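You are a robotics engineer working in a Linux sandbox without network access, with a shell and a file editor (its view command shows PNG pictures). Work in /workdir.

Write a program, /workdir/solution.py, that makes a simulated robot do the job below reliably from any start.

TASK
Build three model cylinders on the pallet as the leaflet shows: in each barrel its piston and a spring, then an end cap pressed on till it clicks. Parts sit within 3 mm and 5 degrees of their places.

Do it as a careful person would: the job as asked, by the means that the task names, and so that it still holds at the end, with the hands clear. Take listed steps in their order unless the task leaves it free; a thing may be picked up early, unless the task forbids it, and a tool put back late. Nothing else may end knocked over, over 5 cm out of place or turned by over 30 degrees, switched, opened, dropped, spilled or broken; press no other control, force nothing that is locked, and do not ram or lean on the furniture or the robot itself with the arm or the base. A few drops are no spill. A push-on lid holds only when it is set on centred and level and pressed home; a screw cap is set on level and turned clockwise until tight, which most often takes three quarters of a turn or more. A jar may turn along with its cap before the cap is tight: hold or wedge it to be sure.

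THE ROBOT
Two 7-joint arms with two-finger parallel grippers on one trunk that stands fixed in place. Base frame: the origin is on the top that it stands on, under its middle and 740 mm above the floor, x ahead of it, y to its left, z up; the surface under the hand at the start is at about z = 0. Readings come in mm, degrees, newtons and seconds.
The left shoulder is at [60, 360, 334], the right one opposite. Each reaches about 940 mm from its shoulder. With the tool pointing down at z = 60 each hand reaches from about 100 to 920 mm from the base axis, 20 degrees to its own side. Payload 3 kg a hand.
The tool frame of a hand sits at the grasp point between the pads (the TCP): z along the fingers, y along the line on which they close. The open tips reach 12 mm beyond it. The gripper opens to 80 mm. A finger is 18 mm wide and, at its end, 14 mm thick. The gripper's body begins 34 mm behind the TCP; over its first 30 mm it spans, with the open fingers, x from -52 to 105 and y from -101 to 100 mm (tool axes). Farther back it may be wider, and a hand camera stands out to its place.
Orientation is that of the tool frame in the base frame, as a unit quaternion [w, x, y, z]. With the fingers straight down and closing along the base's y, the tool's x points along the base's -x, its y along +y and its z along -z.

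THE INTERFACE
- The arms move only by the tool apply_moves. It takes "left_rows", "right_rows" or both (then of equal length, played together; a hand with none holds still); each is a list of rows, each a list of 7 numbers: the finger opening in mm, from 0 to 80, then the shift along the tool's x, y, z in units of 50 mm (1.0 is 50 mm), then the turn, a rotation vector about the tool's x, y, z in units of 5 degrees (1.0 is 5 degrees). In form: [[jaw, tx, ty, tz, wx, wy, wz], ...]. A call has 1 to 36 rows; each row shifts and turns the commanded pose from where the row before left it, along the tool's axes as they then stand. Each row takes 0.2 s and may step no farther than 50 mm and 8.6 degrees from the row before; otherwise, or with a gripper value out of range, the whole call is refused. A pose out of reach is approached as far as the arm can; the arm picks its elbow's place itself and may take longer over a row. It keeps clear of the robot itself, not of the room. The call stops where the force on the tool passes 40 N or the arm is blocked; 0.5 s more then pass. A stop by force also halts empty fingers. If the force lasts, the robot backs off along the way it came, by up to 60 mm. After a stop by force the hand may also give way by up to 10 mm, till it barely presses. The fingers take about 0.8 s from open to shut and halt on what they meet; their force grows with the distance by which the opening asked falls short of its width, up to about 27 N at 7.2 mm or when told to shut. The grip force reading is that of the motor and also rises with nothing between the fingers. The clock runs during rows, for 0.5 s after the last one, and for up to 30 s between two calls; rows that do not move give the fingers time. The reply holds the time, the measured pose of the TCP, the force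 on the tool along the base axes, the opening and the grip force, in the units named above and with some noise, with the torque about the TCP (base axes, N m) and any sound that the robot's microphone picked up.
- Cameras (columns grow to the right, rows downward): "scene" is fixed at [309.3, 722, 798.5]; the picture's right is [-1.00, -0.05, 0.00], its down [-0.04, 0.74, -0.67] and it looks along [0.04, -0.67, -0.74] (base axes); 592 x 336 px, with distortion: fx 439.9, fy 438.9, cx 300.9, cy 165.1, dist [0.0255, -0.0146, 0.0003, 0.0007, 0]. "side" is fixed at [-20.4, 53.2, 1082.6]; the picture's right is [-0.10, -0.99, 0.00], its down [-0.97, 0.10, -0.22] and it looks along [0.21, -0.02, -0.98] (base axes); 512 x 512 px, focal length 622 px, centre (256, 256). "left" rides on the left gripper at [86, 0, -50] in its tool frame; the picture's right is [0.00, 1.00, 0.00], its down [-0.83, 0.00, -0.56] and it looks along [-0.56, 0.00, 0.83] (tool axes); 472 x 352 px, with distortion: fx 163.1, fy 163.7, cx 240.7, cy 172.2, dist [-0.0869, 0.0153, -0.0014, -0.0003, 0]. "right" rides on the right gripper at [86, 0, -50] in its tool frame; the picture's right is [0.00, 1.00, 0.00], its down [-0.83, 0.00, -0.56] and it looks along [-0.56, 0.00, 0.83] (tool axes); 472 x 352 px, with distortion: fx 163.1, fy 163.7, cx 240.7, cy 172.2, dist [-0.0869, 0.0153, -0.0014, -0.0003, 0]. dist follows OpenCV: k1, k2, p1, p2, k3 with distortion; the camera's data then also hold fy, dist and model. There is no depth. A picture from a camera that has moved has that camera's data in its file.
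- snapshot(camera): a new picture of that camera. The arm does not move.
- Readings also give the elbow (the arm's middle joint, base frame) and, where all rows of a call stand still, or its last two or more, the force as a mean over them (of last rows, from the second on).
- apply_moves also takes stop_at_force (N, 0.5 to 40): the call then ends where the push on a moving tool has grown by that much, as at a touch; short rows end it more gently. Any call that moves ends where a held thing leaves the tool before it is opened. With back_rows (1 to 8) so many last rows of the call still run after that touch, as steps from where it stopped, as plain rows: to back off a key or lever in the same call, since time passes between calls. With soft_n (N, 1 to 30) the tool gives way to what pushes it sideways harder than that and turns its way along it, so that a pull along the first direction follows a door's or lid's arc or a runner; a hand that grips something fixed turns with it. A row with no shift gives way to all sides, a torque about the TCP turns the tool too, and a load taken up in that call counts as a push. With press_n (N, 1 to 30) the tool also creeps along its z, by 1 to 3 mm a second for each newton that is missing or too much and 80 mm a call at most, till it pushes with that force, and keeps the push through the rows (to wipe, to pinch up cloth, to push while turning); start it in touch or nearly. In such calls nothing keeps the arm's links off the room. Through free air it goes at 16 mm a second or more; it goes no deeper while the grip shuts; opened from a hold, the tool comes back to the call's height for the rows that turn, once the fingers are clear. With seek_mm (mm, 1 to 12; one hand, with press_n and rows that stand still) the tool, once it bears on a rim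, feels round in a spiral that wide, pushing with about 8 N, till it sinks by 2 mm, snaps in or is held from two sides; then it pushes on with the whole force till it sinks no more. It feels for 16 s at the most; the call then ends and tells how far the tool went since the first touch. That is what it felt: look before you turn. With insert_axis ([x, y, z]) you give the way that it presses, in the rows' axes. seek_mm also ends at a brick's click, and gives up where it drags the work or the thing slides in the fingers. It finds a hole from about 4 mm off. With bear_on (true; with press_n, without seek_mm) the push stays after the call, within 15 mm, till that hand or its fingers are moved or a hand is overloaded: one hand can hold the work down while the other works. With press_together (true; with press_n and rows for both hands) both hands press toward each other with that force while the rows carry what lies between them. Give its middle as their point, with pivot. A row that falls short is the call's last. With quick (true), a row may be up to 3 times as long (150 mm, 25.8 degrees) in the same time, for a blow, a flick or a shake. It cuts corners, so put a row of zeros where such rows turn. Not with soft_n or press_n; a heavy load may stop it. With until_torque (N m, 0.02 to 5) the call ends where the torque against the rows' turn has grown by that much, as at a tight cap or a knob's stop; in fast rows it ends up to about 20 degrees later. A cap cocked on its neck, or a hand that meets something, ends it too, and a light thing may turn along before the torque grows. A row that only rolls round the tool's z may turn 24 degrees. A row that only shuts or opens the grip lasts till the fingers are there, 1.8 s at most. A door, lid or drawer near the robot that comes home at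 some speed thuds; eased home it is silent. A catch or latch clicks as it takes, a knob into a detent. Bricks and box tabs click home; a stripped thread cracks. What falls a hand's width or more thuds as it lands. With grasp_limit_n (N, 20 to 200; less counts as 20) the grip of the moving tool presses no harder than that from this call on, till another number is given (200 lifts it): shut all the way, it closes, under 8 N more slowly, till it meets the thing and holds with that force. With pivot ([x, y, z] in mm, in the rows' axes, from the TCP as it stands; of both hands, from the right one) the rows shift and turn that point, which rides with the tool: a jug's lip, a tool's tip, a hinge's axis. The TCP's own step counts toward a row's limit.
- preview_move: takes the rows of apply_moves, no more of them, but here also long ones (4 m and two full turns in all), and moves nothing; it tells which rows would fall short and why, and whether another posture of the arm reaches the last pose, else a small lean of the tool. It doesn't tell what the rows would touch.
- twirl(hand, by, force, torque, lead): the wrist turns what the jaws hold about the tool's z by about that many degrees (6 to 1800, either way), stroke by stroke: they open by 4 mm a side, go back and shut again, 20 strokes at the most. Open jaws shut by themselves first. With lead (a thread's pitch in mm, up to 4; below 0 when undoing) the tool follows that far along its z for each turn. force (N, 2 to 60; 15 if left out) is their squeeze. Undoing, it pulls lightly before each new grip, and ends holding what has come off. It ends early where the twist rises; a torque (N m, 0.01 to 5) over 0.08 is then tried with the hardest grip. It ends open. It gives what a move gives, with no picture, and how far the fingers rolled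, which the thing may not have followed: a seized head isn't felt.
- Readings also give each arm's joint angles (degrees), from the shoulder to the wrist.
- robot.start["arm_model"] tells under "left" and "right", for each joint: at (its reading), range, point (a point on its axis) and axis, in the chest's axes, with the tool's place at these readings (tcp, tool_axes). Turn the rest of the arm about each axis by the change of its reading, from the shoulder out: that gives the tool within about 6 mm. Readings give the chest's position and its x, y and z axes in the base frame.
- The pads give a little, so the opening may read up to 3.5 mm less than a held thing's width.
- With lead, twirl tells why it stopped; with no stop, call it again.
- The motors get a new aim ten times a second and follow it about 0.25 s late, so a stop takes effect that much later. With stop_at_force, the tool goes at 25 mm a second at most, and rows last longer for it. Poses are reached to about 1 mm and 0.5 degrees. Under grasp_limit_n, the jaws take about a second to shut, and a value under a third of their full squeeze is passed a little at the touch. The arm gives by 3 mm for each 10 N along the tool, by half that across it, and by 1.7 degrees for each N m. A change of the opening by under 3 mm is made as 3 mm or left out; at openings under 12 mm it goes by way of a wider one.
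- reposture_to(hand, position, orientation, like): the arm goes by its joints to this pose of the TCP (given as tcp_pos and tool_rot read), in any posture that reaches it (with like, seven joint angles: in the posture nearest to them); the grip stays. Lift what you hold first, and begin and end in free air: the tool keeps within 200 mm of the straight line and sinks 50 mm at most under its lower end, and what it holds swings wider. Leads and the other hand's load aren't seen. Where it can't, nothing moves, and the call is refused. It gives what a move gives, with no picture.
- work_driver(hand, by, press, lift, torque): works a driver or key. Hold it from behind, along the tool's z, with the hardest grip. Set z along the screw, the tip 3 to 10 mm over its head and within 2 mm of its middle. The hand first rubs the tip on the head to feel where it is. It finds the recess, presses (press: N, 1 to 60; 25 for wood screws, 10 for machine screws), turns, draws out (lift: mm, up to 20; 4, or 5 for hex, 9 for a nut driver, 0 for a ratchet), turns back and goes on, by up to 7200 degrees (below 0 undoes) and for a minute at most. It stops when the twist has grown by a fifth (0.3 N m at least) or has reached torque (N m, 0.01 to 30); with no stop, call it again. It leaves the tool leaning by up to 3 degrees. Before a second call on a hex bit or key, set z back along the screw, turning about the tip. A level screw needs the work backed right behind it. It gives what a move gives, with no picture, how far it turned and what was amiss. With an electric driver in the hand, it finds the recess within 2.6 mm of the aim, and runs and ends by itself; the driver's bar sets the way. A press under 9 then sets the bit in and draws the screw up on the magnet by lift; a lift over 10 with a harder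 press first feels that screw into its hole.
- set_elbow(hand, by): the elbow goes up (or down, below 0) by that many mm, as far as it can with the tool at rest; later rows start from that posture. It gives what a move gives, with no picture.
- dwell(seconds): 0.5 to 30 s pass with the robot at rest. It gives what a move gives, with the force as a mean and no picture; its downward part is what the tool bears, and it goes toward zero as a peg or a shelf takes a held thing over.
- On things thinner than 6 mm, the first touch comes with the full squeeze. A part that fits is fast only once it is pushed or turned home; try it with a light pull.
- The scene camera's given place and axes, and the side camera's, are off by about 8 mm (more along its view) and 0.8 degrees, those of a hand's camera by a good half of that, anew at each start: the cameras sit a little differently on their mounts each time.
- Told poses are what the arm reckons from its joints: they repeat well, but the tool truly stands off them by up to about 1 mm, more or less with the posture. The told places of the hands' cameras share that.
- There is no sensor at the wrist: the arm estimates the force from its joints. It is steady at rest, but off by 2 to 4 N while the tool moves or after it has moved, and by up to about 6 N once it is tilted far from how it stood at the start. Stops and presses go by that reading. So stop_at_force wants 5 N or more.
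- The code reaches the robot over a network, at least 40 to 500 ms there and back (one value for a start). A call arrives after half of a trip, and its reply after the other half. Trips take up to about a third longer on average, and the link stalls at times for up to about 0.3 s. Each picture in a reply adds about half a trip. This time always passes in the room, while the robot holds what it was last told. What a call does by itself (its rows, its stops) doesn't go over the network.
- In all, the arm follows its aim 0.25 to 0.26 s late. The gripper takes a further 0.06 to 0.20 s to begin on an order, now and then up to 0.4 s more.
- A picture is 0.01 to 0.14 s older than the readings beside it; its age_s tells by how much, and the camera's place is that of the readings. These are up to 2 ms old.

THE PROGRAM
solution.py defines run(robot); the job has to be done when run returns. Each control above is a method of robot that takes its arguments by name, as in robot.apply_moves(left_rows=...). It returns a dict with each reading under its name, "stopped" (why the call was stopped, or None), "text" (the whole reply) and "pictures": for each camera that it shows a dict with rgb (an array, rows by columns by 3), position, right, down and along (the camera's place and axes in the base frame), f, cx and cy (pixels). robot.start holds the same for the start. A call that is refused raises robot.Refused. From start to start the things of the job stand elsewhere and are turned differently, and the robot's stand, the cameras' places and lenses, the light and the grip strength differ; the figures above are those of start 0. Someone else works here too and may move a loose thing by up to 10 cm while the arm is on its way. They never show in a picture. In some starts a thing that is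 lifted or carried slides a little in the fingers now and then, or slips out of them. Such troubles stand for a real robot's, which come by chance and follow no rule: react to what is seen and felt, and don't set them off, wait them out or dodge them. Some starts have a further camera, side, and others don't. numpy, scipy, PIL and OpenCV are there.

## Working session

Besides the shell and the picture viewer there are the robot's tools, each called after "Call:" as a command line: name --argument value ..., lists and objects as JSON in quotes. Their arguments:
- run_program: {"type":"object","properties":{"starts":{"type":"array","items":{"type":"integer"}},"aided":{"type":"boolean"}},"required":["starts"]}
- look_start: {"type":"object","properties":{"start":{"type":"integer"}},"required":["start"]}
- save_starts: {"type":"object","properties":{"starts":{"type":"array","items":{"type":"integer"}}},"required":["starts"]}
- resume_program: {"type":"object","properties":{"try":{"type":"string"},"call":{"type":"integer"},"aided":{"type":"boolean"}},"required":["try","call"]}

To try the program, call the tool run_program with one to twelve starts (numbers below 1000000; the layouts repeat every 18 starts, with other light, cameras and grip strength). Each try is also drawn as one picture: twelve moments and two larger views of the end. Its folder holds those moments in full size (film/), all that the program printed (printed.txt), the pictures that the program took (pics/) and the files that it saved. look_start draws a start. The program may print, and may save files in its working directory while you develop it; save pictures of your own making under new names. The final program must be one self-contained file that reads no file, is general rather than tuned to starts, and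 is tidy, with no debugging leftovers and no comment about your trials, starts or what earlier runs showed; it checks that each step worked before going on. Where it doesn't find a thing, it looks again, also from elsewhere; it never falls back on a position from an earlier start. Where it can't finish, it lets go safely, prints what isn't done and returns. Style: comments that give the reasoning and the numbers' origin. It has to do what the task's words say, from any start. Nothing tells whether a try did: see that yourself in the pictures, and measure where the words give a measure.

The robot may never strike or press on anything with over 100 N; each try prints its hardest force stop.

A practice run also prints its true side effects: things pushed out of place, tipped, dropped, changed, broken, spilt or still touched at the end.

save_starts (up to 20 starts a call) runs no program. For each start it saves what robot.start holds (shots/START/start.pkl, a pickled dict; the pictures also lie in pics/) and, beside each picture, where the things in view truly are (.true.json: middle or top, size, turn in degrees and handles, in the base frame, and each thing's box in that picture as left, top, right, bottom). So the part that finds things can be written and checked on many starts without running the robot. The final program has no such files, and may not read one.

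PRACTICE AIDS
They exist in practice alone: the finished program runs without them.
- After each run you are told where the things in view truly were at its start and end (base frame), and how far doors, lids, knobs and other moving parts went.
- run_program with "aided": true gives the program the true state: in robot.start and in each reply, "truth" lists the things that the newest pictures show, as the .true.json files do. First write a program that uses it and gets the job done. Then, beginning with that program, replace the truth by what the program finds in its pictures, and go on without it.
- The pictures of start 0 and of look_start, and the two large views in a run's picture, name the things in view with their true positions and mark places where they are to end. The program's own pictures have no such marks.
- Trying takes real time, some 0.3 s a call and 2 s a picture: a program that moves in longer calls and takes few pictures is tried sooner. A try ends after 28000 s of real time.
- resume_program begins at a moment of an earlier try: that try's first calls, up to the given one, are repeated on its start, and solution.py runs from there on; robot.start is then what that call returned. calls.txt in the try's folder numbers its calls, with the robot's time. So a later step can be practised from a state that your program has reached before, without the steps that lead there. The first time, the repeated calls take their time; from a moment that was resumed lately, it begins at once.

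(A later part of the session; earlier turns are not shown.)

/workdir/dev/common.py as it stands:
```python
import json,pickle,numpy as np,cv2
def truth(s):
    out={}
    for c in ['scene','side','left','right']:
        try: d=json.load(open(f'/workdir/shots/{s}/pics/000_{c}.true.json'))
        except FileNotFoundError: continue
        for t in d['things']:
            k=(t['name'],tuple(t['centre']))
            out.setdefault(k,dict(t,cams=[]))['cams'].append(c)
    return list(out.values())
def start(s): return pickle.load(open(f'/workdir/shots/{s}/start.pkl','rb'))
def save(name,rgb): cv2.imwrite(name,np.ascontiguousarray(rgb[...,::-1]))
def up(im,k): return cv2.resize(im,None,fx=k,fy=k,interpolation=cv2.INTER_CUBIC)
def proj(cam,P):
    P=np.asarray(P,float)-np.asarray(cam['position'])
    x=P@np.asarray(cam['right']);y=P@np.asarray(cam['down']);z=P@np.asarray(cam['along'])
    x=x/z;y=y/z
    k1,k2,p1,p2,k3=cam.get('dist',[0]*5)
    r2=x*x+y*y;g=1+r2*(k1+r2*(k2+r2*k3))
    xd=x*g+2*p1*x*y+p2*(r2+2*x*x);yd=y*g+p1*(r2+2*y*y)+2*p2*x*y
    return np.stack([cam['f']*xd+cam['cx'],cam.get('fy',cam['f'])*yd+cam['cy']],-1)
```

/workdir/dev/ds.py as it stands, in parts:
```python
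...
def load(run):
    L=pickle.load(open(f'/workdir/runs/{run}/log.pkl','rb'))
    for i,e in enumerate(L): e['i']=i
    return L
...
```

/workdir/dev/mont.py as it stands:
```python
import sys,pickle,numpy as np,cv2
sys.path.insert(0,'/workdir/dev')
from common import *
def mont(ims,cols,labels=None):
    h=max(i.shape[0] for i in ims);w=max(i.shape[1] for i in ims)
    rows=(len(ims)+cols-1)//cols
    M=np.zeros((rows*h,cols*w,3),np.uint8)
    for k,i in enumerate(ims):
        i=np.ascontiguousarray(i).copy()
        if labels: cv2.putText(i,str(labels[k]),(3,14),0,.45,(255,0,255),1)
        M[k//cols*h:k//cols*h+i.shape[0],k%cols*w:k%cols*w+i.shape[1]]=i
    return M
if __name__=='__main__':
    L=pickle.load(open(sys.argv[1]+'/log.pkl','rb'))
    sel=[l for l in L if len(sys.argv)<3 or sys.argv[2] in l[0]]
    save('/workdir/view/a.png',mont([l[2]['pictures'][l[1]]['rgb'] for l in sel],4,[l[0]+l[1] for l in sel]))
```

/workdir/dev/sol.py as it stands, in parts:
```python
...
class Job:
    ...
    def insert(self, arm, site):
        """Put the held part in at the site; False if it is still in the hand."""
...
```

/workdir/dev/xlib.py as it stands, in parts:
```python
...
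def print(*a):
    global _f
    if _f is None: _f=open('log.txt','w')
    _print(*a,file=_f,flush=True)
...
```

View /workdir/runs/040_start102/film.png

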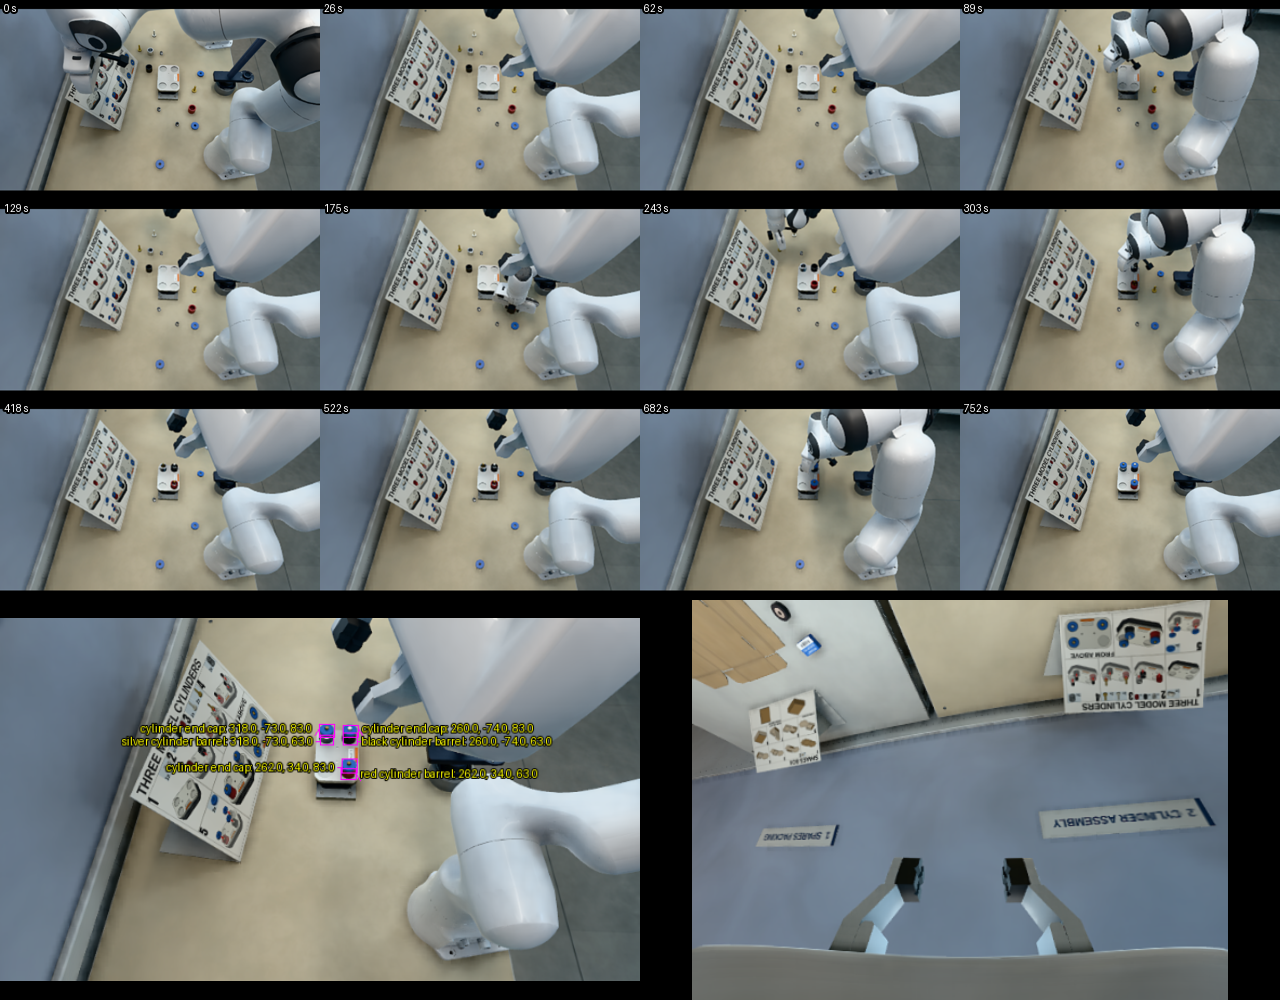

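```bash
cd /workdir && cat runs/040_start102/printed.txt; cat dev/before.py; python3 dev/before.py 040
```

```text
# the last pictures before each repeated sweep of the table: before.py runno
import sys,glob,json,numpy as np,cv2
sys.path.insert(0,'/workdir/dev')
from common import *
from mont import mont
ims=[];L=[]
for d in sorted(glob.glob(f'/workdir/runs/{sys.argv[1]}_*')):
    F=sorted(glob.glob(d+'/pics/*.json'),key=lambda f:int(f.split('/')[-1].split('_')[0]))
    sw=[abs(json.load(open(f))['position'][2]-290)<4 for f in F]
    S=[i for i in range(1,len(F)-2) if sw[i] and sw[i+1] and sw[i+2] and not sw[i-1]]
    for i in S[1:]:
        for k in (i-2,i-1):
            ims.append(up(cv2.imread(F[k][:-4]+'png')[...,::-1].copy(),0.55));L.append(d.split('start')[1]+' '+F[k].split('/')[-1][:-5]+' >'+F[i].split('/')[-1].split('_')[0])
save('/workdir/view/a.png',mont(ims,6,L));print(L)
['102 385_right >398', '102 387_right >398']
```

Call:
run_program --starts '[111,112,113,114,115,116,117,118,119,120,121,122]'

```text
start 111: the program ran to its end; ended at 675 s after 545 calls; force stops 0; side effects: none; picture: runs/041_start111/film.png
truly, at the start (base frame, mm): red cylinder barrel middle [303.0, 184.0, 16.0], turned 4.0 degrees; brass rod piston middle [417.0, -13.0, 22.0], turned -179.0 degrees; return spring middle [303.0, 312.0, 9.0], turned -119.0 degrees; black cylinder barrel middle [395.0, -85.0, 16.0], turned 126.0 degrees; nylon rod piston middle [94.0, 50.0, 22.0], turned 42.0 degrees; return spring middle [295.0, 263.0, 9.0], turned 49.0 degrees; silver cylinder barrel middle [269.0, -202.0, 16.0], turned 134.0 degrees; brass rod piston middle [300.0, -140.0, 22.0], turned -51.0 degrees; return spring middle [500.0, -227.0,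 9.0], turned -124.0 degrees; cylinder end cap middle [422.0, 203.0, 6.0], turned -79.0 degrees; cylinder end cap middle [463.0, 352.0, 6.0], turned -74.0 degrees; cylinder end cap middle [362.0, -274.0, 6.0], turned -72.0 degrees; leaflet middle [598.0, 93.0, 133.0], turned -85.0 degrees
truly, at the end (base frame, mm): red cylinder barrel middle [261.0, 84.0, 63.0], turned -11.0 degrees; brass rod piston middle [262.0, 84.0, 73.0], turned 170.0 degrees; return spring middle [320.0, -24.0, 68.0], turned -114.0 degrees; black cylinder barrel middle [261.0, -24.0, 63.0], turned 171.0 degrees; nylon rod piston middle [261.0, -24.0, 73.0], turned 18.0 degrees; return spring middle [262.0, -23.0, 68.0], turned 45.0 degrees; silver cylinder barrel middle [320.0, -23.0, 63.0], turned 149.0 degrees; brass rod piston middle [320.0, -23.0, 73.0], turned -57.0 degrees; return spring middle [261.0, 83.0, 68.0], turned -88.0 degrees; cylinder end cap middle [261.0, 84.0, 83.0], turned -104.0 degrees; cylinder end cap middle [261.0, -24.0, 83.0], turned -94.0 degrees; cylinder end cap middle [320.0, -23.0, 83.0], turned -51.0 degrees

start 112: the program ran to its end; ended at 882 s after 594 calls; force stops 0; side effects: none; picture: runs/041_start112/film.png
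truly, at the start (base frame, mm): red cylinder barrel middle [268.0, 186.0, 16.0], turned -2.0 degrees; brass rod piston middle [414.0, 223.0, 22.0], turned -113.0 degrees; return spring middle [211.0, 151.0, 9.0], turned -17.0 degrees; black cylinder barrel middle [365.0, -239.0, 16.0], turned 98.0 degrees; nylon rod piston middle [198.0, -257.0, 22.0], turned -67.0 degrees; return spring middle [208.0, 318.0, 9.0], turned -68.0 degrees; silver cylinder barrel middle [436.0, -274.0, 16.0], turned 70.0 degrees; brass rod piston middle [313.0, -190.0, 22.0], turned 6.0 degrees; return spring middle [369.0, -146.0, 9.0], turned 89.0 degrees; cylinder end cap middle [404.0, 111.0, 6.0], turned 25.0 degrees; cylinder end cap middle [249.0, 478.0, 6.0], turned -117.0 degrees; cylinder end cap middle [412.0, -34.0, 6.0], turned -112.0 degrees; leaflet middle [573.0, 51.0, 133.0], turned -92.0 degrees
truly, at the end (base frame, mm): red cylinder barrel middle [261.0, 83.0, 63.0], turned -27.0 degrees; brass rod piston middle [262.0, 83.0, 73.0], turned -148.0 degrees; return spring middle [262.0, -24.0, 68.0], turned -49.0 degrees; black cylinder barrel middle [262.0, -23.0, 63.0], turned 94.0 degrees; nylon rod piston middle [262.0, -23.0, 73.0], turned 19.0 degrees; return spring middle [319.0, -22.0, 68.0], turned 174.0 degrees; silver cylinder barrel middle [319.0, -23.0, 63.0], turned 90.0 degrees; brass rod piston middle [319.0, -23.0, 73.0], turned 11.0 degrees; cylinder end cap middle [261.0, 83.0, 83.0], turned 40.0 degrees; cylinder end cap middle [319.0, -23.0, 83.0], turned -166.0 degrees; cylinder end cap middle [262.0, -23.0, 83.0], turned -87.0 degrees

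start 113: the program ran to its end; ended at 661 s after 570 calls; force stops 0; side effects: none; picture: runs/041_start113/film.png
truly, at the start (base frame, mm): red cylinder barrel middle [170.0, 167.0, 16.0], turned 34.0 degrees; brass rod piston middle [77.0, 58.0, 22.0], turned -12.0 degrees; return spring middle [344.0, 178.0, 9.0], turned -25.0 degrees; black cylinder barrel middle [464.0, -262.0, 16.0], turned 6.0 degrees; nylon rod piston middle [393.0, -82.0, 22.0], turned -118.0 degrees; return spring middle [282.0, 252.0, 9.0], turned -138.0 degrees; silver cylinder barrel middle [168.0, -111.0, 16.0], turned 5.0 degrees; brass rod piston middle [209.0, -223.0, 22.0], turned -125.0 degrees; return spring middle [161.0, -203.0, 9.0], turned 69.0 degrees; cylinder end cap middle [201.0, 289.0, 6.0], turned 160.0 degrees; cylinder end cap middle [405.0, 382.0, 6.0], turned 69.0 degrees; cylinder end cap middle [375.0, -178.0, 6.0], turned -120.0 degrees; leaflet middle [550.0, 11.0, 133.0], turned -90.0 degrees; build pallet middle [290.0, 30.0, 30.0], turned -90.0 degrees
truly, at the end (base frame, mm): red cylinder barrel middle [261.0, 84.0, 63.0], turned -1.0 degrees; brass rod piston middle [320.0, -23.0, 73.0], turned -62.0 degrees; return spring middle [319.0, -22.0, 68.0], turned 11.0 degrees; black cylinder barrel middle [261.0, -24.0, 63.0], turned 21.0 degrees; nylon rod piston middle [260.0, -25.0, 73.0], turned -162.0 degrees; return spring middle [261.0, 83.0, 68.0], turned -141.0 degrees; silver cylinder barrel middle [320.0, -23.0, 63.0], turned 41.0 degrees; brass rod piston middle [261.0, 84.0, 73.0], turned -80.0 degrees; return spring middle [259.0, -24.0, 68.0], turned 104.0 degrees; cylinder end cap middle [320.0, -23.0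, 83.0], turned 46.0 degrees; cylinder end cap middle [261.0, -24.0, 83.0], turned 40.0 degrees; cylinder end cap middle [261.0, 84.0, 83.0], turned -135.0 degrees

start 114: the program ran to its end; ended at 600 s after 525 calls; force stops 0; side effects: none; picture: runs/041_start114/film.png
truly, at the start (base frame, mm): red cylinder barrel middle [92.0, 159.0, 16.0], turned -40.0 degrees; brass rod piston middle [349.0, 236.0, 22.0], turned 142.0 degrees; return spring middle [362.0, 92.0, 9.0], turned -61.0 degrees; black cylinder barrel middle [129.0, -106.0, 16.0], turned 43.0 degrees; nylon rod piston middle [316.0, -152.0, 22.0], turned 12.0 degrees; return spring middle [289.0, 296.0, 9.0], turned -51.0 degrees; silver cylinder barrel middle [346.0, 1.0, 16.0], turned -149.0 degrees; brass rod piston middle [40.0, -166.0, 22.0], turned -153.0 degrees; return spring middle [235.0, -206.0, 9.0], turned 165.0 degrees; cylinder end cap middle [352.0, 156.0, 6.0], turned 23.0 degrees; cylinder end cap middle [405.0, 322.0, 6.0], turned 25.0 degrees; cylinder end cap middle [354.0, -245.0, 6.0], turned 70.0 degrees; leaflet middle [542.0, 34.0, 133.0], turned -82.0 degrees
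truly, at the end (base frame, mm): red cylinder barrel middle [210.0, 34.0, 63.0], turned -57.0 degrees; brass rod piston middle [269.0, -72.0, 73.0], turned 147.0 degrees; return spring middle [269.0, -74.0, 68.0], turned -97.0 degrees; black cylinder barrel middle [212.0, -72.0, 63.0], turned -1.0 degrees; nylon rod piston middle [212.0, -72.0, 73.0], turned -13.0 degrees; return spring middle [210.0, 34.0, 68.0], turned -58.0 degrees; silver cylinder barrel middle [269.0, -73.0, 63.0], turned 176.0 degrees; brass rod piston middle [210.0, 34.0, 73.0], turned -139.0 degrees; return spring middle [211.0, -72.0, 68.0], turned 167.0 degrees; cylinder end cap middle [210.0, 34.0, 83.0], turned -23.0 degrees; cylinder end cap middle [269.0, -73.0, 83.0], turned 5.0 degrees; cylinder end cap middle [212.0, -72.0, 83.0], turned 78.0 degrees

start 115: the program ran to its end; ended at 716 s after 616 calls; force stops 0; side effects: none; picture: runs/041_start115/film.png
truly, at the start (base frame, mm): red cylinder barrel middle [409.0, 241.0, 16.0], turned 136.0 degrees; brass rod piston middle [262.0, 223.0, 22.0], turned -61.0 degrees; return spring middle [326.0, 181.0, 9.0], turned 93.0 degrees; black cylinder barrel middle [249.0, -335.0, 16.0], turned 57.0 degrees; nylon rod piston middle [254.0, -264.0, 22.0], turned 116.0 degrees; return spring middle [330.0, 319.0, 9.0], turned 10.0 degrees; silver cylinder barrel middle [186.0, -45.0, 16.0], turned 91.0 degrees; brass rod piston middle [196.0, -112.0, 22.0], turned -116.0 degrees; return spring middle [288.0, -167.0, 9.0], turned -169.0 degrees; cylinder end cap middle [216.0, 298.0, 6.0], turned 137.0 degrees; cylinder end cap middle [211.0, 371.0, 6.0], turned -70.0 degrees; cylinder end cap middle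 [399.0, -290.0, 6.0], turned -29.0 degrees; leaflet middle [606.0, -28.0, 133.0], turned -75.0 degrees; build pallet middle [290.0, 30.0, 30.0], turned -90.0 degrees
truly, at the end (base frame, mm): red cylinder barrel middle [260.0, 83.0, 63.0], turned 102.0 degrees; brass rod piston middle [320.0, -22.0, 73.0], turned -79.0 degrees; return spring middle [319.0, -22.0, 68.0], turned 128.0 degrees; black cylinder barrel middle [260.0, -23.0, 63.0], turned 69.0 degrees; nylon rod piston middle [260.0, -24.0, 73.0], turned 130.0 degrees; return spring middle [260.0, 84.0, 68.0], turned 6.0 degrees; silver cylinder barrel middle [319.0, -22.0, 63.0], turned 37.0 degrees; brass rod piston middle [260.0, 84.0, 73.0], turned -90.0 degrees; return spring middle [261.0, -23.0, 68.0], turned -155.0 degrees; cylinder end cap middle [260.0, -23.0, 83.0], turned 16.0 degrees; cylinder end cap middle [319.0, -22.0, 83.0], turned 125.0 degrees; cylinder end cap middle [260.0, 83.0, 83.0], turned -32.0 degrees

start 116: the program ran to its end; ended at 1116 s after 837 calls; force stops 0; side effects: none; picture: runs/041_start116/film.png
truly, at the start (base frame, mm): red cylinder barrel middle [346.0, 238.0, 16.0], turned 64.0 degrees; brass rod piston middle [231.0, 182.0, 22.0], turned -11.0 degrees; return spring middle [283.0, 290.0, 9.0], turned 75.0 degrees; black cylinder barrel middle [169.0, -110.0, 16.0], turned 80.0 degrees; nylon rod piston middle [400.0, -63.0, 22.0], turned 19.0 degrees; return spring middle [419.0, 319.0, 9.0], turned -178.0 degrees; silver cylinder barrel middle [284.0, -323.0, 16.0], turned -93.0 degrees; brass rod piston middle [299.0, -239.0, 22.0], turned -139.0 degrees; return spring middle [294.0, -152.0, 9.0], turned -34.0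 degrees; cylinder end cap middle [223.0, 270.0, 6.0], turned -73.0 degrees; cylinder end cap middle [307.0, 428.0, 6.0], turned -150.0 degrees; cylinder end cap middle [358.0, -345.0, 6.0], turned -132.0 degrees; leaflet middle [593.0, -20.0, 133.0], turned -105.0 degrees; build pallet middle [290.0, 30.0, 30.0], turned -90.0 degrees
truly, at the end (base frame, mm): red cylinder barrel middle [261.0, 83.0, 63.0], turned 59.0 degrees; brass rod piston middle [319.0, -24.0, 73.0], turned -42.0 degrees; return spring middle [261.0, 82.0, 68.0], turned 69.0 degrees; black cylinder barrel middle [261.0, -23.0, 63.0], turned -168.0 degrees; nylon rod piston middle [260.0, -23.0, 73.0], turned 33.0 degrees; return spring middle [262.0, -23.0, 68.0], turned 136.0 degrees; silver cylinder barrel middle [319.0, -23.0, 63.0], turned -90.0 degrees; brass rod piston middle [262.0, 83.0, 73.0], turned -134.0 degrees; return spring middle [319.0, -23.0, 68.0], turned -21.0 degrees; cylinder end cap middle [261.0, -23.0, 83.0], turned -155.0 degrees; cylinder end cap middle [319.0, -23.0, 83.0], turned 176.0 degrees; cylinder end cap middle [261.0, 83.0, 83.0], turned -121.0 degrees

start 117: the program ran to its end; ended at 803 s after 604 calls; force stops 0; side effects: none; picture: runs/041_start117/film.png
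truly, at the start (base frame, mm): red cylinder barrel middle [418.0, 179.0, 16.0], turned 54.0 degrees; brass rod piston middle [362.0, 329.0, 22.0], turned 77.0 degrees; return spring middle [173.0, 201.0, 9.0], turned -4.0 degrees; black cylinder barrel middle [300.0, -44.0, 16.0], turned -144.0 degrees; nylon rod piston middle [492.0, -140.0, 22.0], turned -158.0 degrees; return spring middle [403.0, 436.0, 9.0], turned 173.0 degrees; silver cylinder barrel middle [235.0, -218.0, 16.0], turned 57.0 degrees; brass rod piston middle [329.0, -221.0, 22.0], turned -24.0 degrees; return spring middle [188.0, 49.0, 9.0], turned -23.0 degrees; cylinder end cap middle [291.0, 325.0, 6.0], turned 109.0 degrees; cylinder end cap middle [323.0, 453.0, 6.0], turned -163.0 degrees; cylinder end cap middle [301.0, -150.0, 6.0], turned -157.0 degrees; leaflet middle [585.0, 120.0, 133.0], turned -98.0 degrees; build pallet middle [290.0, 130.0, 30.0], turned -90.0 degrees
truly, at the end (base frame, mm): red cylinder barrel middle [261.0, 183.0, 63.0], turned 69.0 degrees; brass rod piston middle [262.0, 183.0, 73.0], turned 72.0 degrees; return spring middle [261.0, 183.0, 68.0], turned 89.0 degrees; black cylinder barrel middle [262.0, 77.0, 63.0], turned -118.0 degrees; nylon rod piston middle [262.0, 77.0, 73.0], turned 178.0 degrees; return spring middle [261.0, 78.0, 68.0], turned 113.0 degrees; silver cylinder barrel middle [320.0, 77.0, 63.0], turned 77.0 degrees; brass rod piston middle [320.0, 77.0, 73.0], turned -5.0 degrees; return spring middle [320.0, 76.0, 68.0], turned -8.0 degrees; cylinder end cap middle [261.0, 183.0, 83.0], turned 90.0 degrees; cylinder end cap middle [320.0, 77.0, 83.0], turned 157.0 degrees; cylinder end cap middle [262.0, 77.0, 83.0], turned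 -135.0 degrees
truly, parts that move: brown spares box inner wall turns from 90 (shut) to 0 (open) degrees: -0 at the start, -0 to -0 on the way, -0 at the end

start 118: the program ran to its end; ended at 723 s after 578 calls; force stops 0; side effects: none; picture: runs/041_start118/film.png
truly, at the start (base frame, mm): red cylinder barrel middle [119.0, 86.0, 16.0], turned 55.0 degrees; brass rod piston middle [412.0, 29.0, 22.0], turned -132.0 degrees; return spring middle [412.0, 167.0, 9.0], turned 49.0 degrees; black cylinder barrel middle [406.0, -364.0, 16.0], turned 123.0 degrees; nylon rod piston middle [391.0, -186.0, 22.0], turned -150.0 degrees; return spring middle [264.0, 351.0, 9.0], turned 60.0 degrees; silver cylinder barrel middle [242.0, -234.0, 16.0], turned 17.0 degrees; brass rod piston middle [272.0, -150.0, 22.0], turned -130.0 degrees; return spring middle [189.0, -340.0, 9.0], turned -68.0 degrees; cylinder end cap middle [266.0, 251.0, 6.0], turned -25.0 degrees; cylinder end cap middle [377.0, 337.0, 6.0], turned -63.0 degrees; cylinder end cap middle [307.0, -406.0, 6.0], turned 113.0 degrees; leaflet middle [580.0, 5.0, 133.0], turned -86.0 degrees; build pallet middle [290.0, 30.0, 30.0], turned -90.0 degrees
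truly, at the end (base frame, mm): red cylinder barrel middle [262.0, 84.0, 63.0], turned 8.0 degrees; brass rod piston middle [262.0, 84.0, 73.0], turned -142.0 degrees; return spring middle [261.0, 84.0, 68.0], turned 34.0 degrees; black cylinder barrel middle [262.0, -23.0, 63.0], turned 168.0 degrees; nylon rod piston middle [262.0, -23.0, 73.0], turned -122.0 degrees; return spring middle [262.0, -22.0, 68.0], turned 84.0 degrees; silver cylinder barrel middle [319.0, -23.0, 63.0], turned 22.0 degrees; brass rod piston middle [320.0, -23.0, 73.0], turned -125.0 degrees; return spring middle [319.0, -22.0, 68.0], turned 93.0 degrees; cylinder end cap middle [262.0, 84.0, 83.0], turned -30.0 degrees; cylinder end cap middle [262.0, -23.0, 83.0], turned -84.0 degrees; cylinder end cap middle [319.0, -23.0, 83.0], turned 154.0 degrees

start 119: the program ran to its end; ended at 1129 s after 669 calls; force stops 0; side effects: none; picture: runs/041_start119/film.png
truly, at the start (base frame, mm): red cylinder barrel middle [299.0, 295.0, 16.0], turned 136.0 degrees; brass rod piston middle [203.0, 295.0, 22.0], turned -90.0 degrees; return spring middle [470.0, 351.0, 9.0], turned -121.0 degrees; black cylinder barrel middle [157.0, -199.0, 16.0], turned 114.0 degrees; nylon rod piston middle [179.0, 15.0, 22.0], turned -99.0 degrees; return spring middle [403.0, 444.0, 9.0], turned -98.0 degrees; silver cylinder barrel middle [179.0, 104.0, 16.0], turned -34.0 degrees; brass rod piston middle [346.0, -66.0, 22.0], turned -167.0 degrees; return spring middle [181.0, -65.0, 9.0], turned -113.0 degrees; cylinder end cap middle [355.0, 396.0, 6.0], turned 174.0 degrees; cylinder end cap middle [309.0, 519.0, 6.0], turned -78.0 degrees; cylinder end cap middle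 [295.0, -24.0, 6.0], turned 96.0 degrees; leaflet middle [589.0, 88.0, 133.0], turned -96.0 degrees; build pallet middle [290.0, 130.0, 30.0], turned -90.0 degrees
truly, at the end (base frame, mm): red cylinder barrel middle [262.0, 182.0, 63.0], turned 131.0 degrees; brass rod piston middle [319.0, 76.0, 73.0], turned 155.0 degrees; return spring middle [262.0, 77.0, 68.0], turned -163.0 degrees; black cylinder barrel middle [262.0, 76.0, 63.0], turned 50.0 degrees; nylon rod piston middle [261.0, 76.0, 73.0], turned -104.0 degrees; return spring middle [319.0, 78.0, 68.0], turned -120.0 degrees; silver cylinder barrel middle [319.0, 76.0, 63.0], turned 1.0 degrees; brass rod piston middle [262.0, 183.0, 73.0], turned -151.0 degrees; return spring middle [261.0, 184.0, 68.0], turned -115.0 degrees; cylinder end cap middle [319.0, 76.0, 83.0], turned 143.0 degrees; cylinder end cap middle [262.0, 76.0, 83.0], turned -143.0 degrees; cylinder end cap middle [262.0, 182.0, 83.0], turned 71.0 degrees
truly, parts that move: brown spares box inner wall turns from 90 (shut) to 0 (open) degrees: -0 at the start, -0 to -0 on the way, -0 at the end; brown spares box wall top turns from 90 (shut) to 0 (open) degrees: -0 at the start, -0 to -0 on the way, -0 at the end

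start 120: the program ran to its end; ended at 845 s after 644 calls; force stops 0; side effects: none; picture: runs/041_start120/film.png
truly, at the start (base frame, mm): red cylinder barrel middle [174.0, 140.0, 16.0], turned 30.0 degrees; brass rod piston middle [155.0, 25.0, 22.0], turned -100.0 degrees; return spring middle [333.0, 143.0, 9.0], turned 56.0 degrees; black cylinder barrel middle [396.0, -102.0, 16.0], turned -24.0 degrees; nylon rod piston middle [383.0, -373.0, 22.0], turned -172.0 degrees; return spring middle [244.0, 217.0, 9.0], turned 98.0 degrees; silver cylinder barrel middle [396.0, -225.0, 16.0], turned 22.0 degrees; brass rod piston middle [461.0, -248.0, 22.0], turned 70.0 degrees; return spring middle [334.0, -224.0, 9.0], turned -38.0 degrees; cylinder end cap middle [162.0, 222.0, 6.0], turned 120.0 degrees; cylinder end cap middle [318.0, 401.0, 6.0], turned 111.0 degrees; cylinder end cap middle [116.0, -83.0, 6.0], turned 160.0 degrees; leaflet middle [580.0, 40.0, 133.0], turned -96.0 degrees
truly, at the end (base frame, mm): red cylinder barrel middle [260.0, 33.0, 63.0], turned 5.0 degrees; brass rod piston middle [319.0, -73.0, 73.0], turned -115.0 degrees; return spring middle [320.0, -73.0, 68.0], turned 8.0 degrees; black cylinder barrel middle [262.0, -74.0, 63.0], turned 21.0 degrees; nylon rod piston middle [262.0, -73.0, 73.0], turned -168.0 degrees; return spring middle [262.0, -73.0, 68.0], turned 91.0 degrees; silver cylinder barrel middle [319.0, -73.0, 63.0], turned 33.0 degrees; brass rod piston middle [260.0, 33.0, 73.0], turned 105.0 degrees; return spring middle [261.0, 34.0, 68.0], turned -33.0 degrees; cylinder end cap middle [262.0, -74.0, 83.0], turned 61.0 degrees; cylinder end cap middle [319.0, -73.0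, 83.0], turned 31.0 degrees; cylinder end cap middle [260.0, 33.0, 83.0], turned 120.0 degrees

start 121: the program ran to its end; ended at 869 s after 728 calls; force stops 0; side effects: none; picture: runs/041_start121/film.png
truly, at the start (base frame, mm): red cylinder barrel middle [402.0, 47.0, 16.0], turned 48.0 degrees; brass rod piston middle [391.0, 147.0, 22.0], turned 27.0 degrees; return spring middle [237.0, 192.0, 9.0], turned -104.0 degrees; black cylinder barrel middle [378.0, -259.0, 16.0], turned -171.0 degrees; nylon rod piston middle [425.0, -76.0, 22.0], turned 22.0 degrees; return spring middle [119.0, 215.0, 9.0], turned -148.0 degrees; silver cylinder barrel middle [352.0, -450.0, 16.0], turned -42.0 degrees; brass rod piston middle [119.0, -36.0, 22.0], turned 50.0 degrees; return spring middle [189.0, -100.0, 9.0], turned 42.0 degrees; cylinder end cap middle [345.0, 226.0, 6.0], turned 79.0 degrees; cylinder end cap middle [323.0, 316.0, 6.0], turned -161.0 degrees; cylinder end cap middle [197.0, -374.0, 6.0], turned -4.0 degrees; leaflet middle [576.0, -82.0, 133.0], turned -88.0 degrees; build pallet middle [290.0, -20.0, 30.0], turned -90.0 degrees
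truly, at the end (base frame, mm): red cylinder barrel middle [262.0, 34.0, 63.0], turned 72.0 degrees; brass rod piston middle [262.0, 34.0, 73.0], turned 2.0 degrees; return spring middle [261.0, 34.0, 68.0], turned -125.0 degrees; black cylinder barrel middle [261.0, -73.0, 63.0], turned 180.0 degrees; nylon rod piston middle [261.0, -73.0, 73.0], turned 37.0 degrees; return spring middle [261.0, -72.0, 68.0], turned 147.0 degrees; silver cylinder barrel middle [318.0, -73.0, 63.0], turned -30.0 degrees; brass rod piston middle [318.0, -73.0, 73.0], turned 65.0 degrees; return spring middle [319.0, -73.0, 68.0], turned -23.0 degrees; cylinder end cap middle [262.0, 34.0, 83.0], turned 84.0 degrees; cylinder end cap middle [261.0, -73.0, 83.0], turned 179.0 degrees; cylinder end cap middle [318.0, -73.0, 83.0], turned 145.0 degrees

start 122: the program ran to its end; ended at 741 s after 664 calls; force stops 0; side effects: none; picture: runs/041_start122/film.png
truly, at the start (base frame, mm): red cylinder barrel middle [139.0, 86.0, 16.0], turned 14.0 degrees; brass rod piston middle [397.0, 95.0, 22.0], turned -6.0 degrees; return spring middle [102.0, 183.0, 9.0], turned -52.0 degrees; black cylinder barrel middle [95.0, -223.0, 16.0], turned -155.0 degrees; nylon rod piston middle [315.0, -144.0, 22.0], turned -149.0 degrees; return spring middle [219.0, 311.0, 9.0], turned -158.0 degrees; silver cylinder barrel middle [412.0, -20.0, 16.0], turned -66.0 degrees; brass rod piston middle [449.0, -113.0, 22.0], turned 128.0 degrees; return spring middle [433.0, -208.0, 9.0], turned -25.0 degrees; cylinder end cap middle [383.0, 220.0, 6.0], turned -97.0 degrees; cylinder end cap middle [333.0, 358.0, 6.0], turned 112.0 degrees; cylinder end cap middle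 [271.0, -49.0, 6.0], turned -27.0 degrees; leaflet middle [576.0, 203.0, 133.0], turned -86.0 degrees; build pallet middle [290.0, 130.0, 30.0], turned -90.0 degrees
truly, at the end (base frame, mm): red cylinder barrel middle [261.0, 184.0, 63.0], turned 49.0 degrees; brass rod piston middle [319.0, 76.0, 73.0], turned -16.0 degrees; return spring middle [261.0, 77.0, 68.0], turned -77.0 degrees; black cylinder barrel middle [262.0, 77.0, 63.0], turned 167.0 degrees; nylon rod piston middle [262.0, 77.0, 73.0], turned -104.0 degrees; return spring middle [318.0, 77.0, 68.0], turned 87.0 degrees; silver cylinder barrel middle [319.0, 77.0, 63.0], turned -66.0 degrees; brass rod piston middle [261.0, 183.0, 73.0], turned 153.0 degrees; return spring middle [262.0, 184.0, 68.0], turned -1.0 degrees; cylinder end cap middle [319.0, 77.0, 83.0], turned 104.0 degrees; cylinder end cap middle [262.0, 77.0, 83.0], turned 91.0 degrees; cylinder end cap middle [261.0, 184.0, 83.0], turned -31.0 degrees
truly, parts that move: brown spares box inner wall turns from 90 (shut) to 0 (open) degrees: -0 at the start, -0 to -0 on the way, -0 at the end
```

```bash
cd /workdir; wc -c runs/041_*/printed.txt; cat dev/over.py; python3 dev/over.py 041_start112 261 83; cp view/a.png view/b.png; python3 dev/before.py 041
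```

```text
0 runs/041_start111/printed.txt
0 runs/041_start112/printed.txt
0 runs/041_start113/printed.txt
0 runs/041_start114/printed.txt
0 runs/041_start115/printed.txt
0 runs/041_start116/printed.txt
0 runs/041_start117/printed.txt
0 runs/041_start118/printed.txt
0 runs/041_start119/printed.txt
0 runs/041_start120/printed.txt
0 runs/041_start121/printed.txt
0 runs/041_start122/printed.txt
0 total
# crops of the pictures taken straight over a point: over.py run x y [run x y ...]
import sys,glob,json,numpy as np,cv2
sys.path.insert(0,'/workdir/dev')
from common import *
from mont import mont
A=sys.argv[1:];ims=[];L=[]
for run,x,y in zip(A[::3],A[1::3],A[2::3]):
    p=np.array([float(x),float(y),76.])
    for f in sorted(glob.glob(f'/workdir/runs/{run}/pics/*.png')):
        j=json.load(open(f[:-3]+'json'));e=np.array(j['position'])
        if np.linalg.norm(e[:2]-p[:2])<16 and e[2]<215:
            R=np.array([j['right'],j['down'],j['along']]);c=R@(p-e)
            u,v=cv2.projectPoints(c[None],np.zeros(3),np.zeros(3),np.array([[j['f'],0,j['cx']],[0,j['fy'],j['cy']],[0,0,1]]),np.array(j['dist'],float))[0][0,0]
            im=cv2.imread(f)[...,::-1].copy()
            ims.append(cv2.resize(cv2.getRectSubPix(im,(90,90),(float(u),float(v))),(225,225),interpolation=cv2.INTER_CUBIC));L.append(run[-2:]+' '+f.split('/')[-1][:-4])
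save('/workdir/view/a.png',mont(ims,6,L));print(L)
['12 168_right', '12 179_right', '12 267_left', '12 281_left', '12 353_left', '12 363_left', '12 437_right', '12 451_right', '12 455_right', '12 470_right', '12 487_right']
['115 184_left >192', '115 188_left >192', '116 188_left >195', '116 191_left >195', '116 280_left >294', '116 282_left >294', '117 185_right >196', '117 187_right >196', '119 188_left >196', '119 191_left >196', '120 268_left >283', '120 271_left >283', '121 180_right >188', '121 184_right >188', '121 299_right >313', '121 302_right >313', '122 353_left >361', '122 356_left >361']
```

View /workdir/view/b.png

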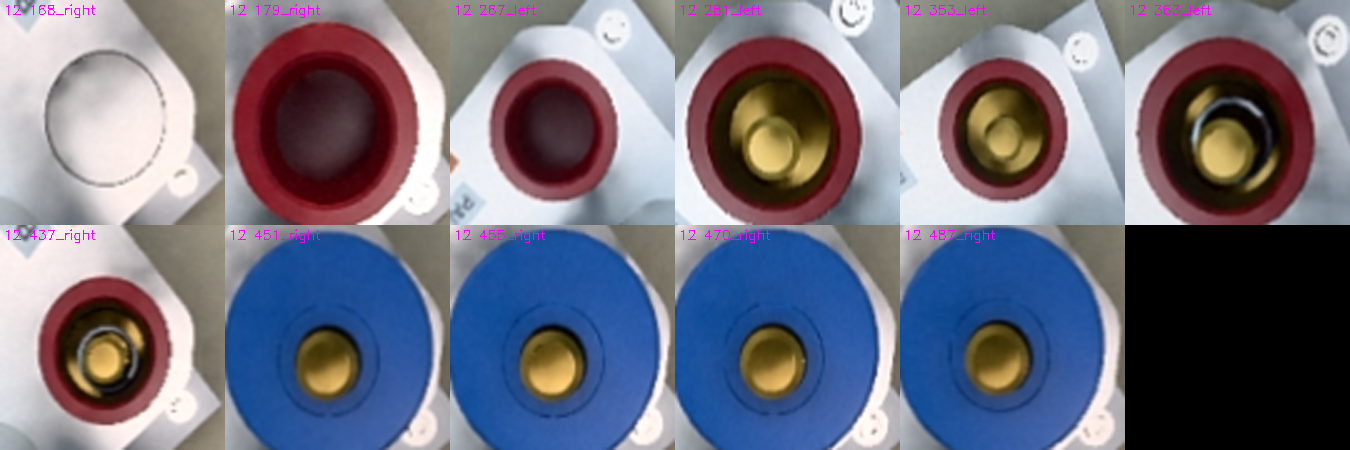

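View /workdir/view/a.png

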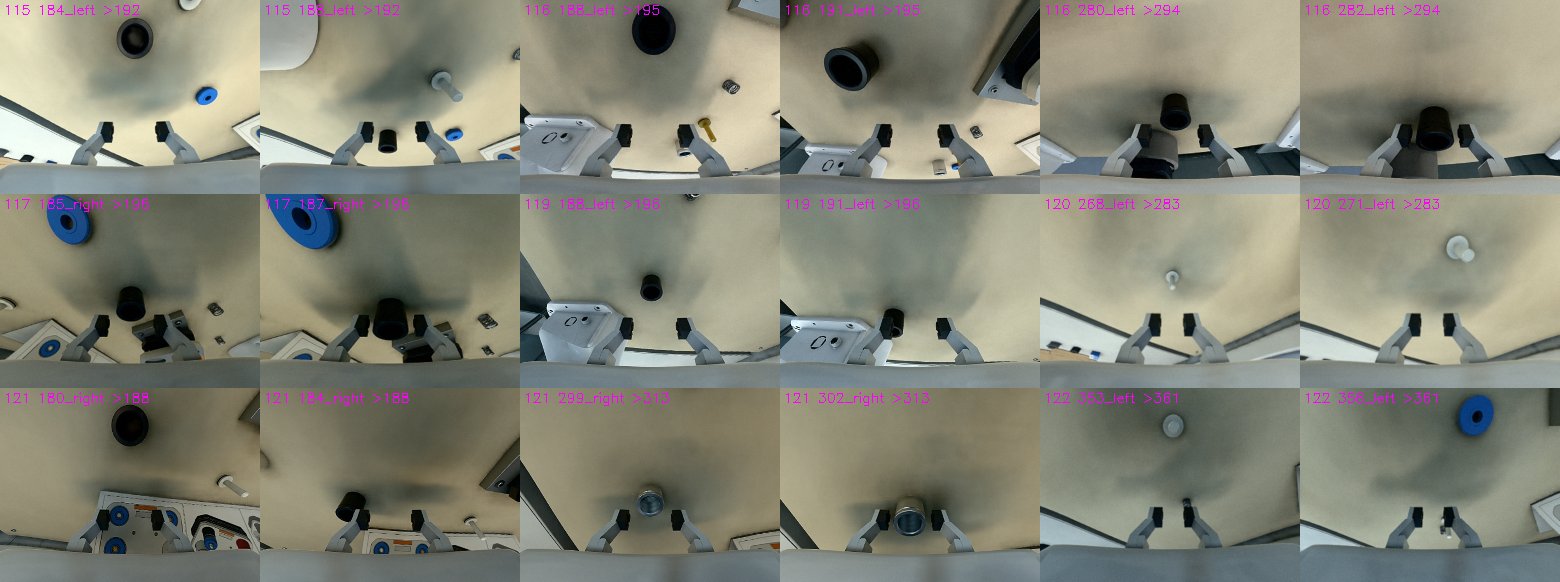

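```bash
cd /workdir && for p in "116 280 294" "117 185 196" "120 268 283" "121 299 313"; do set -- $p; echo "== $1"; awk -v a=$2 -v b=$3 '$1+0>=a && $1+0<=b' runs/041_start$1/calls.txt | cut -c1-210; done
```

```text
== 116
280 375.1 s preview_move
281 379.0 s apply_moves
282 381.2 s apply_moves
283 383.5 s apply_moves
284 383.7 s preview_move
285 387.5 s apply_moves
286 387.7 s snapshot
287 389.2 s set_elbow
288 389.3 s preview_move
289 390.6 s apply_moves
290 390.7 s snapshot
291 392.4 s set_elbow
292 392.6 s preview_move
293 395.6 s apply_moves
294 395.8 s snapshot
== 117
185 253.3 s apply_moves
186 253.5 s snapshot
187 253.8 s preview_move
188 256.9 s apply_moves
189 257.1 s snapshot
190 257.5 s preview_move
191 261.4 s apply_moves
192 263.9 s apply_moves
193 266.3 s apply_moves
194 266.5 s preview_move
195 269.7 s apply_moves
196 269.9 s snapshot
== 120
268 372.7 s preview_move
269 374.9 s apply_moves
270 375.2 s snapshot
271 375.6 s preview_move
272 378.8 s apply_moves
273 379.1 s snapshot
274 379.6 s preview_move
275 383.5 s apply_moves
276 383.8 s snapshot
277 384.3 s preview_move
278 387.4 s apply_moves
279 387.7 s snapshot
280 388.2 s preview_move
281 391.4 s apply_moves
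282 391.7 s snapshot
283 392.1 s preview_move
== 121
299 358.7 s snapshot
300 359.0 s preview_move
301 362.8 s apply_moves
302 365.1 s apply_moves
303 367.6 s apply_moves
304 367.7 s preview_move
305 370.7 s apply_moves
306 370.8 s snapshot
307 370.9 s preview_move
308 372.1 s apply_moves
309 372.1 s snapshot
310 372.3 s preview_move
311 375.3 s apply_moves
312 375.4 s snapshot
313 375.6 s preview_move
```

```bash
cd /workdir && cat > dev/after.py <<'E'
# end pictures of a run: after.py runno
import sys,glob,cv2
sys.path.insert(0,'/workdir/dev')
from common import *
from mont import mont
ims=[];L=[]
for d in sorted(glob.glob(f'/workdir/runs/{sys.argv[1]}_*')):
    f=sorted(glob.glob(d+'/film/*.png'))
    im=cv2.imread(d+'/film.png')[600:1000,0:640,::-1].copy()
    ims.append(up(im,0.6));L.append(d.split('start')[1])
save('/workdir/view/c.png',mont(ims,4,L))
E
python3 dev/after.py 041; grep -il "stopped\|left the tool\|thud" runs/041_*/calls.txt
```

```text
(no output)
```

```bash
cd /workdir && head -12 runs/041_start116/calls.txt; ls runs/041_start116/pics | grep png | sort -n | head -8; ls runs/041_start116/pics | grep png | sort -n | tail -2; grep -c . runs/041_start116/calls.txt;  grep -vc preview runs/041_start116/calls.txt; grep -n "Lost\|def look\|def follow\|def open_to\|def take\|def call\|def _" src/30_arm.py; sed -n 60,135p src/30_arm.py
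```

```text
1 0.8 s apply_moves
2 1.8 s apply_moves
3 1.9 s preview_move
4 5.0 s apply_moves
5 7.4 s apply_moves
6 7.6 s preview_move
7 10.7 s apply_moves
8 10.8 s snapshot
9 11.0 s preview_move
10 14.1 s apply_moves
11 14.2 s snapshot
12 14.5 s preview_move
000_left.png
000_right.png
000_scene.png
000_side.png
009_left.png
013_left.png
016_left.png
025_right.png
875_right.png
891_right.png
837
596
28:    def __init__(self, robot, name):
136:                raise Lost
141:    def follow(self, path, step=40.0):
181:    def open_to(self, width):
222:    def take(self, part):
234:    def look(self):
        return Pose(self.pos, yaw, np.degrees(np.arctan2(rot[2, 0], -rot[2, 2])))

    def azimuth(self, point):
        return bearing(point - self.shoulder)

    def radius(self, point):
        return np.linalg.norm(flat(point - self.shoulder))

    def windings(self, yaw, point):
        """The turns of this yaw that the last joint (-209 to 119) allows there."""
        return [turn for turn in wrapped(yaw) + np.array([-360, 0, 360])
                if -195 <= self.side * (turn - self.azimuth(point)) <= 105]

    # ---- kinematics

    def chain(self, angles):
        """The joints' points and axes, and the tool's place and axes."""
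        rot, shift, points, axes = np.eye(3), self.chest, [], []
        for point, axis, by in zip(self.model["point"], self.model["axis"],
                                   angles - self.model["at"]):
            points.append(rot @ point + shift)
            axes.append(rot @ unit(axis))
            turn = turn_by(axes[-1] * by)
            rot, shift = turn @ rot, turn @ (shift - points[-1]) + points[-1]
        return (np.array(points), np.array(axes), rot @ self.model["tcp"] + shift,
                rot @ self.model["tool_axes"].T)

    def posture(self, pose):
        """Joint angles and points for the pose with the elbow up, or None."""
        goal = pose.rot
        azimuth = self.azimuth(pose.backed(200).pos)
        angles = np.array([-self.side * azimuth, 20, 0, 130, 0, 40,
                           self.side * (pose.yaw - azimuth)])
        free = [0, 1, 3, 4, 5, 6]       # joint 3 at zero keeps the elbow up
        for _ in range(40):
            points, axes, pos, rot = self.chain(angles)
            # 300 mm weigh as much as a radian.
            miss = np.r_[(pose.pos - pos) / 300, np.radians(turn_of(goal @ rot.T))]
            if np.linalg.norm(miss) < 0.005:
                return angles, points
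            rates = np.c_[np.cross(axes, pos - points) / 300, axes][free]
            step = rates @ np.linalg.solve(rates.T @ rates + 0.001 * np.eye(6), miss)
            angles[free] += np.degrees(step) / max(1, np.abs(step).max() / 0.4)
        return None

    def strain(self, angles):
        """0 for an easy posture, 1 and more where a joint is nearly at its end.

        Near an end the arm swings its elbow out or flips its wrist, and then
        its links are no longer where they were planned to be. Joint 4 counts
        as straight at 30 degrees, and joint 5 as flipping at 110.
        """
        low, high = self.model["range"].T.copy()
        low[3], low[4], high[4] = 30, -110, 110
        room = np.minimum(angles - low, high - angles).min()
        return max(0.0, (14 - room) / 10)

    # ---- commands

    def rows(self, poses):
        pos, rot, rows = self.pos, self.rot, []
        for pose in poses:
            rows.append([self.jaw, *(rot.T @ (pose.pos - pos) / 50),
                         *(turn_of(rot.T @ pose.rot) / 5)])
            pos, rot = pose.pos, pose.rot
        return [[float(value) for value in row] for row in rows]

    def play(self, rows, **options):
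        """Play rows; True unless something stopped them."""
        for start in range(0, len(rows), ROWS_PER_CALL):
            batch = {f"{self.name}_rows": rows[start:start + ROWS_PER_CALL]}
            self.reply = self.robot.apply_moves(**batch, **options)
            self.snaps += "snap" in self.reply["text"]
            stopped = self.reply["stopped"] or ""
            if self.held and ("left the tool" in stopped or self.is_empty):
                self.held = None
```

View /workdir/view/c.png

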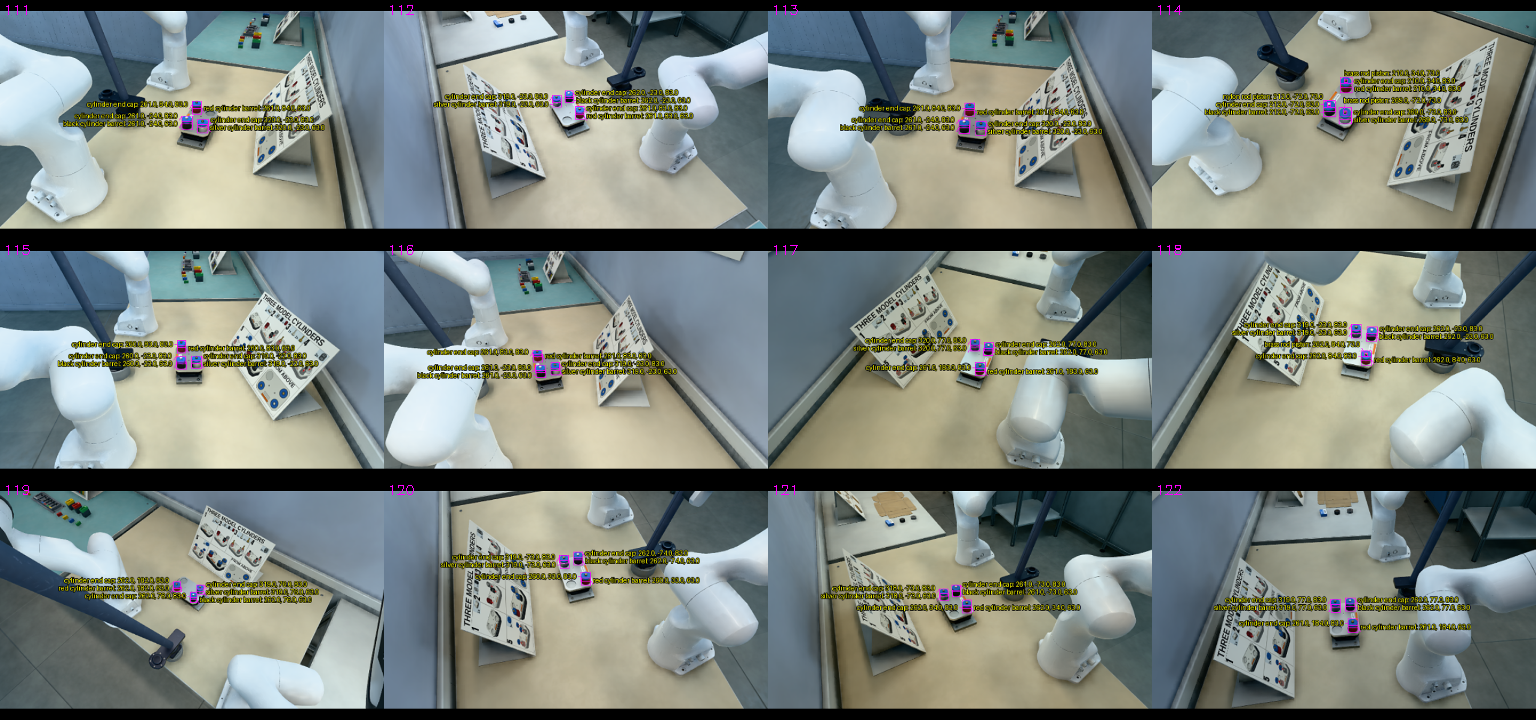

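```bash
cd /workdir && cat > dev/between.py <<'E'
# calls between the last close picture and each repeated sweep, and the sweep's pictures: between.py runno
import sys,glob,json,numpy as np,cv2
sys.path.insert(0,'/workdir/dev')
for d in sorted(sum((glob.glob(f'/workdir/runs/{r}_*') for r in sys.argv[1:]),[])):
    F=sorted(glob.glob(d+'/pics/*.json'),key=lambda f:int(f.split('/')[-1].split('_')[0]))
    F=[f for f in F if not f.split('/')[-1].startswith('000')]
    C=[l.split() for l in open(d+'/calls.txt')]
    snaps=[i for i,c in enumerate(C) if c[3]=='snapshot']
    assert len(snaps)==len(F),(len(snaps),len(F))
    P=[np.array(json.load(open(f))['position']) for f in F]
    sw=[abs(p[2]-290)<4 for p in P]
    S=[i for i in range(1,len(F)-2) if sw[i] and sw[i+1] and sw[i+2] and not sw[i-1]]
    for i in S[1:]:
        a,b=snaps[i-1],snaps[i]
        print(d.split('start')[1],F[i-1].split('/')[-1][:-5],'cam z %.0f:'%P[i-1][2],' '.join('%s%.1f'%(C[k][3][0],float(C[k][1])-float(C[k-1][1])) for k in range(a+1,b+1)))
E
python3 dev/between.py 040 041
```

```text
102 387_right cam z 69: a1.3 a1.2 p0.2 p0.1 a2.0 a0.7 p0.2 a4.1 p0.1 a3.0 s0.1
115 188_left cam z 101: a1.2 p0.4 a7.0 s0.0
116 191_left cam z 103: a1.3 p0.2 a5.3 s0.3
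116 282_left cam z 78: a2.1 a1.3 p0.2 p0.2 a1.7 a0.9 p0.1 a6.3 p0.2 a3.0 s0.1
117 187_right cam z 78: a2.0 a1.2 a1.3 p0.3 a4.0 p0.2 a3.1 s0.3
119 191_left cam z 102: a1.9 p0.7 a6.2 s0.7
120 271_left cam z 113: a1.7 p0.7 p0.4 p0.4 p0.4 p0.4 p0.3 p0.6 p0.4 a5.0 s0.3
121 184_right cam z 102: a1.2 p0.1 a3.0 s0.0
121 302_right cam z 101: a2.0 a1.1 p0.2 p0.2 a3.2 a0.8 p0.1 a3.8 p0.1 a2.9 s0.1
122 356_left cam z 115: a2.0 p0.1 a5.0 s0.0
```

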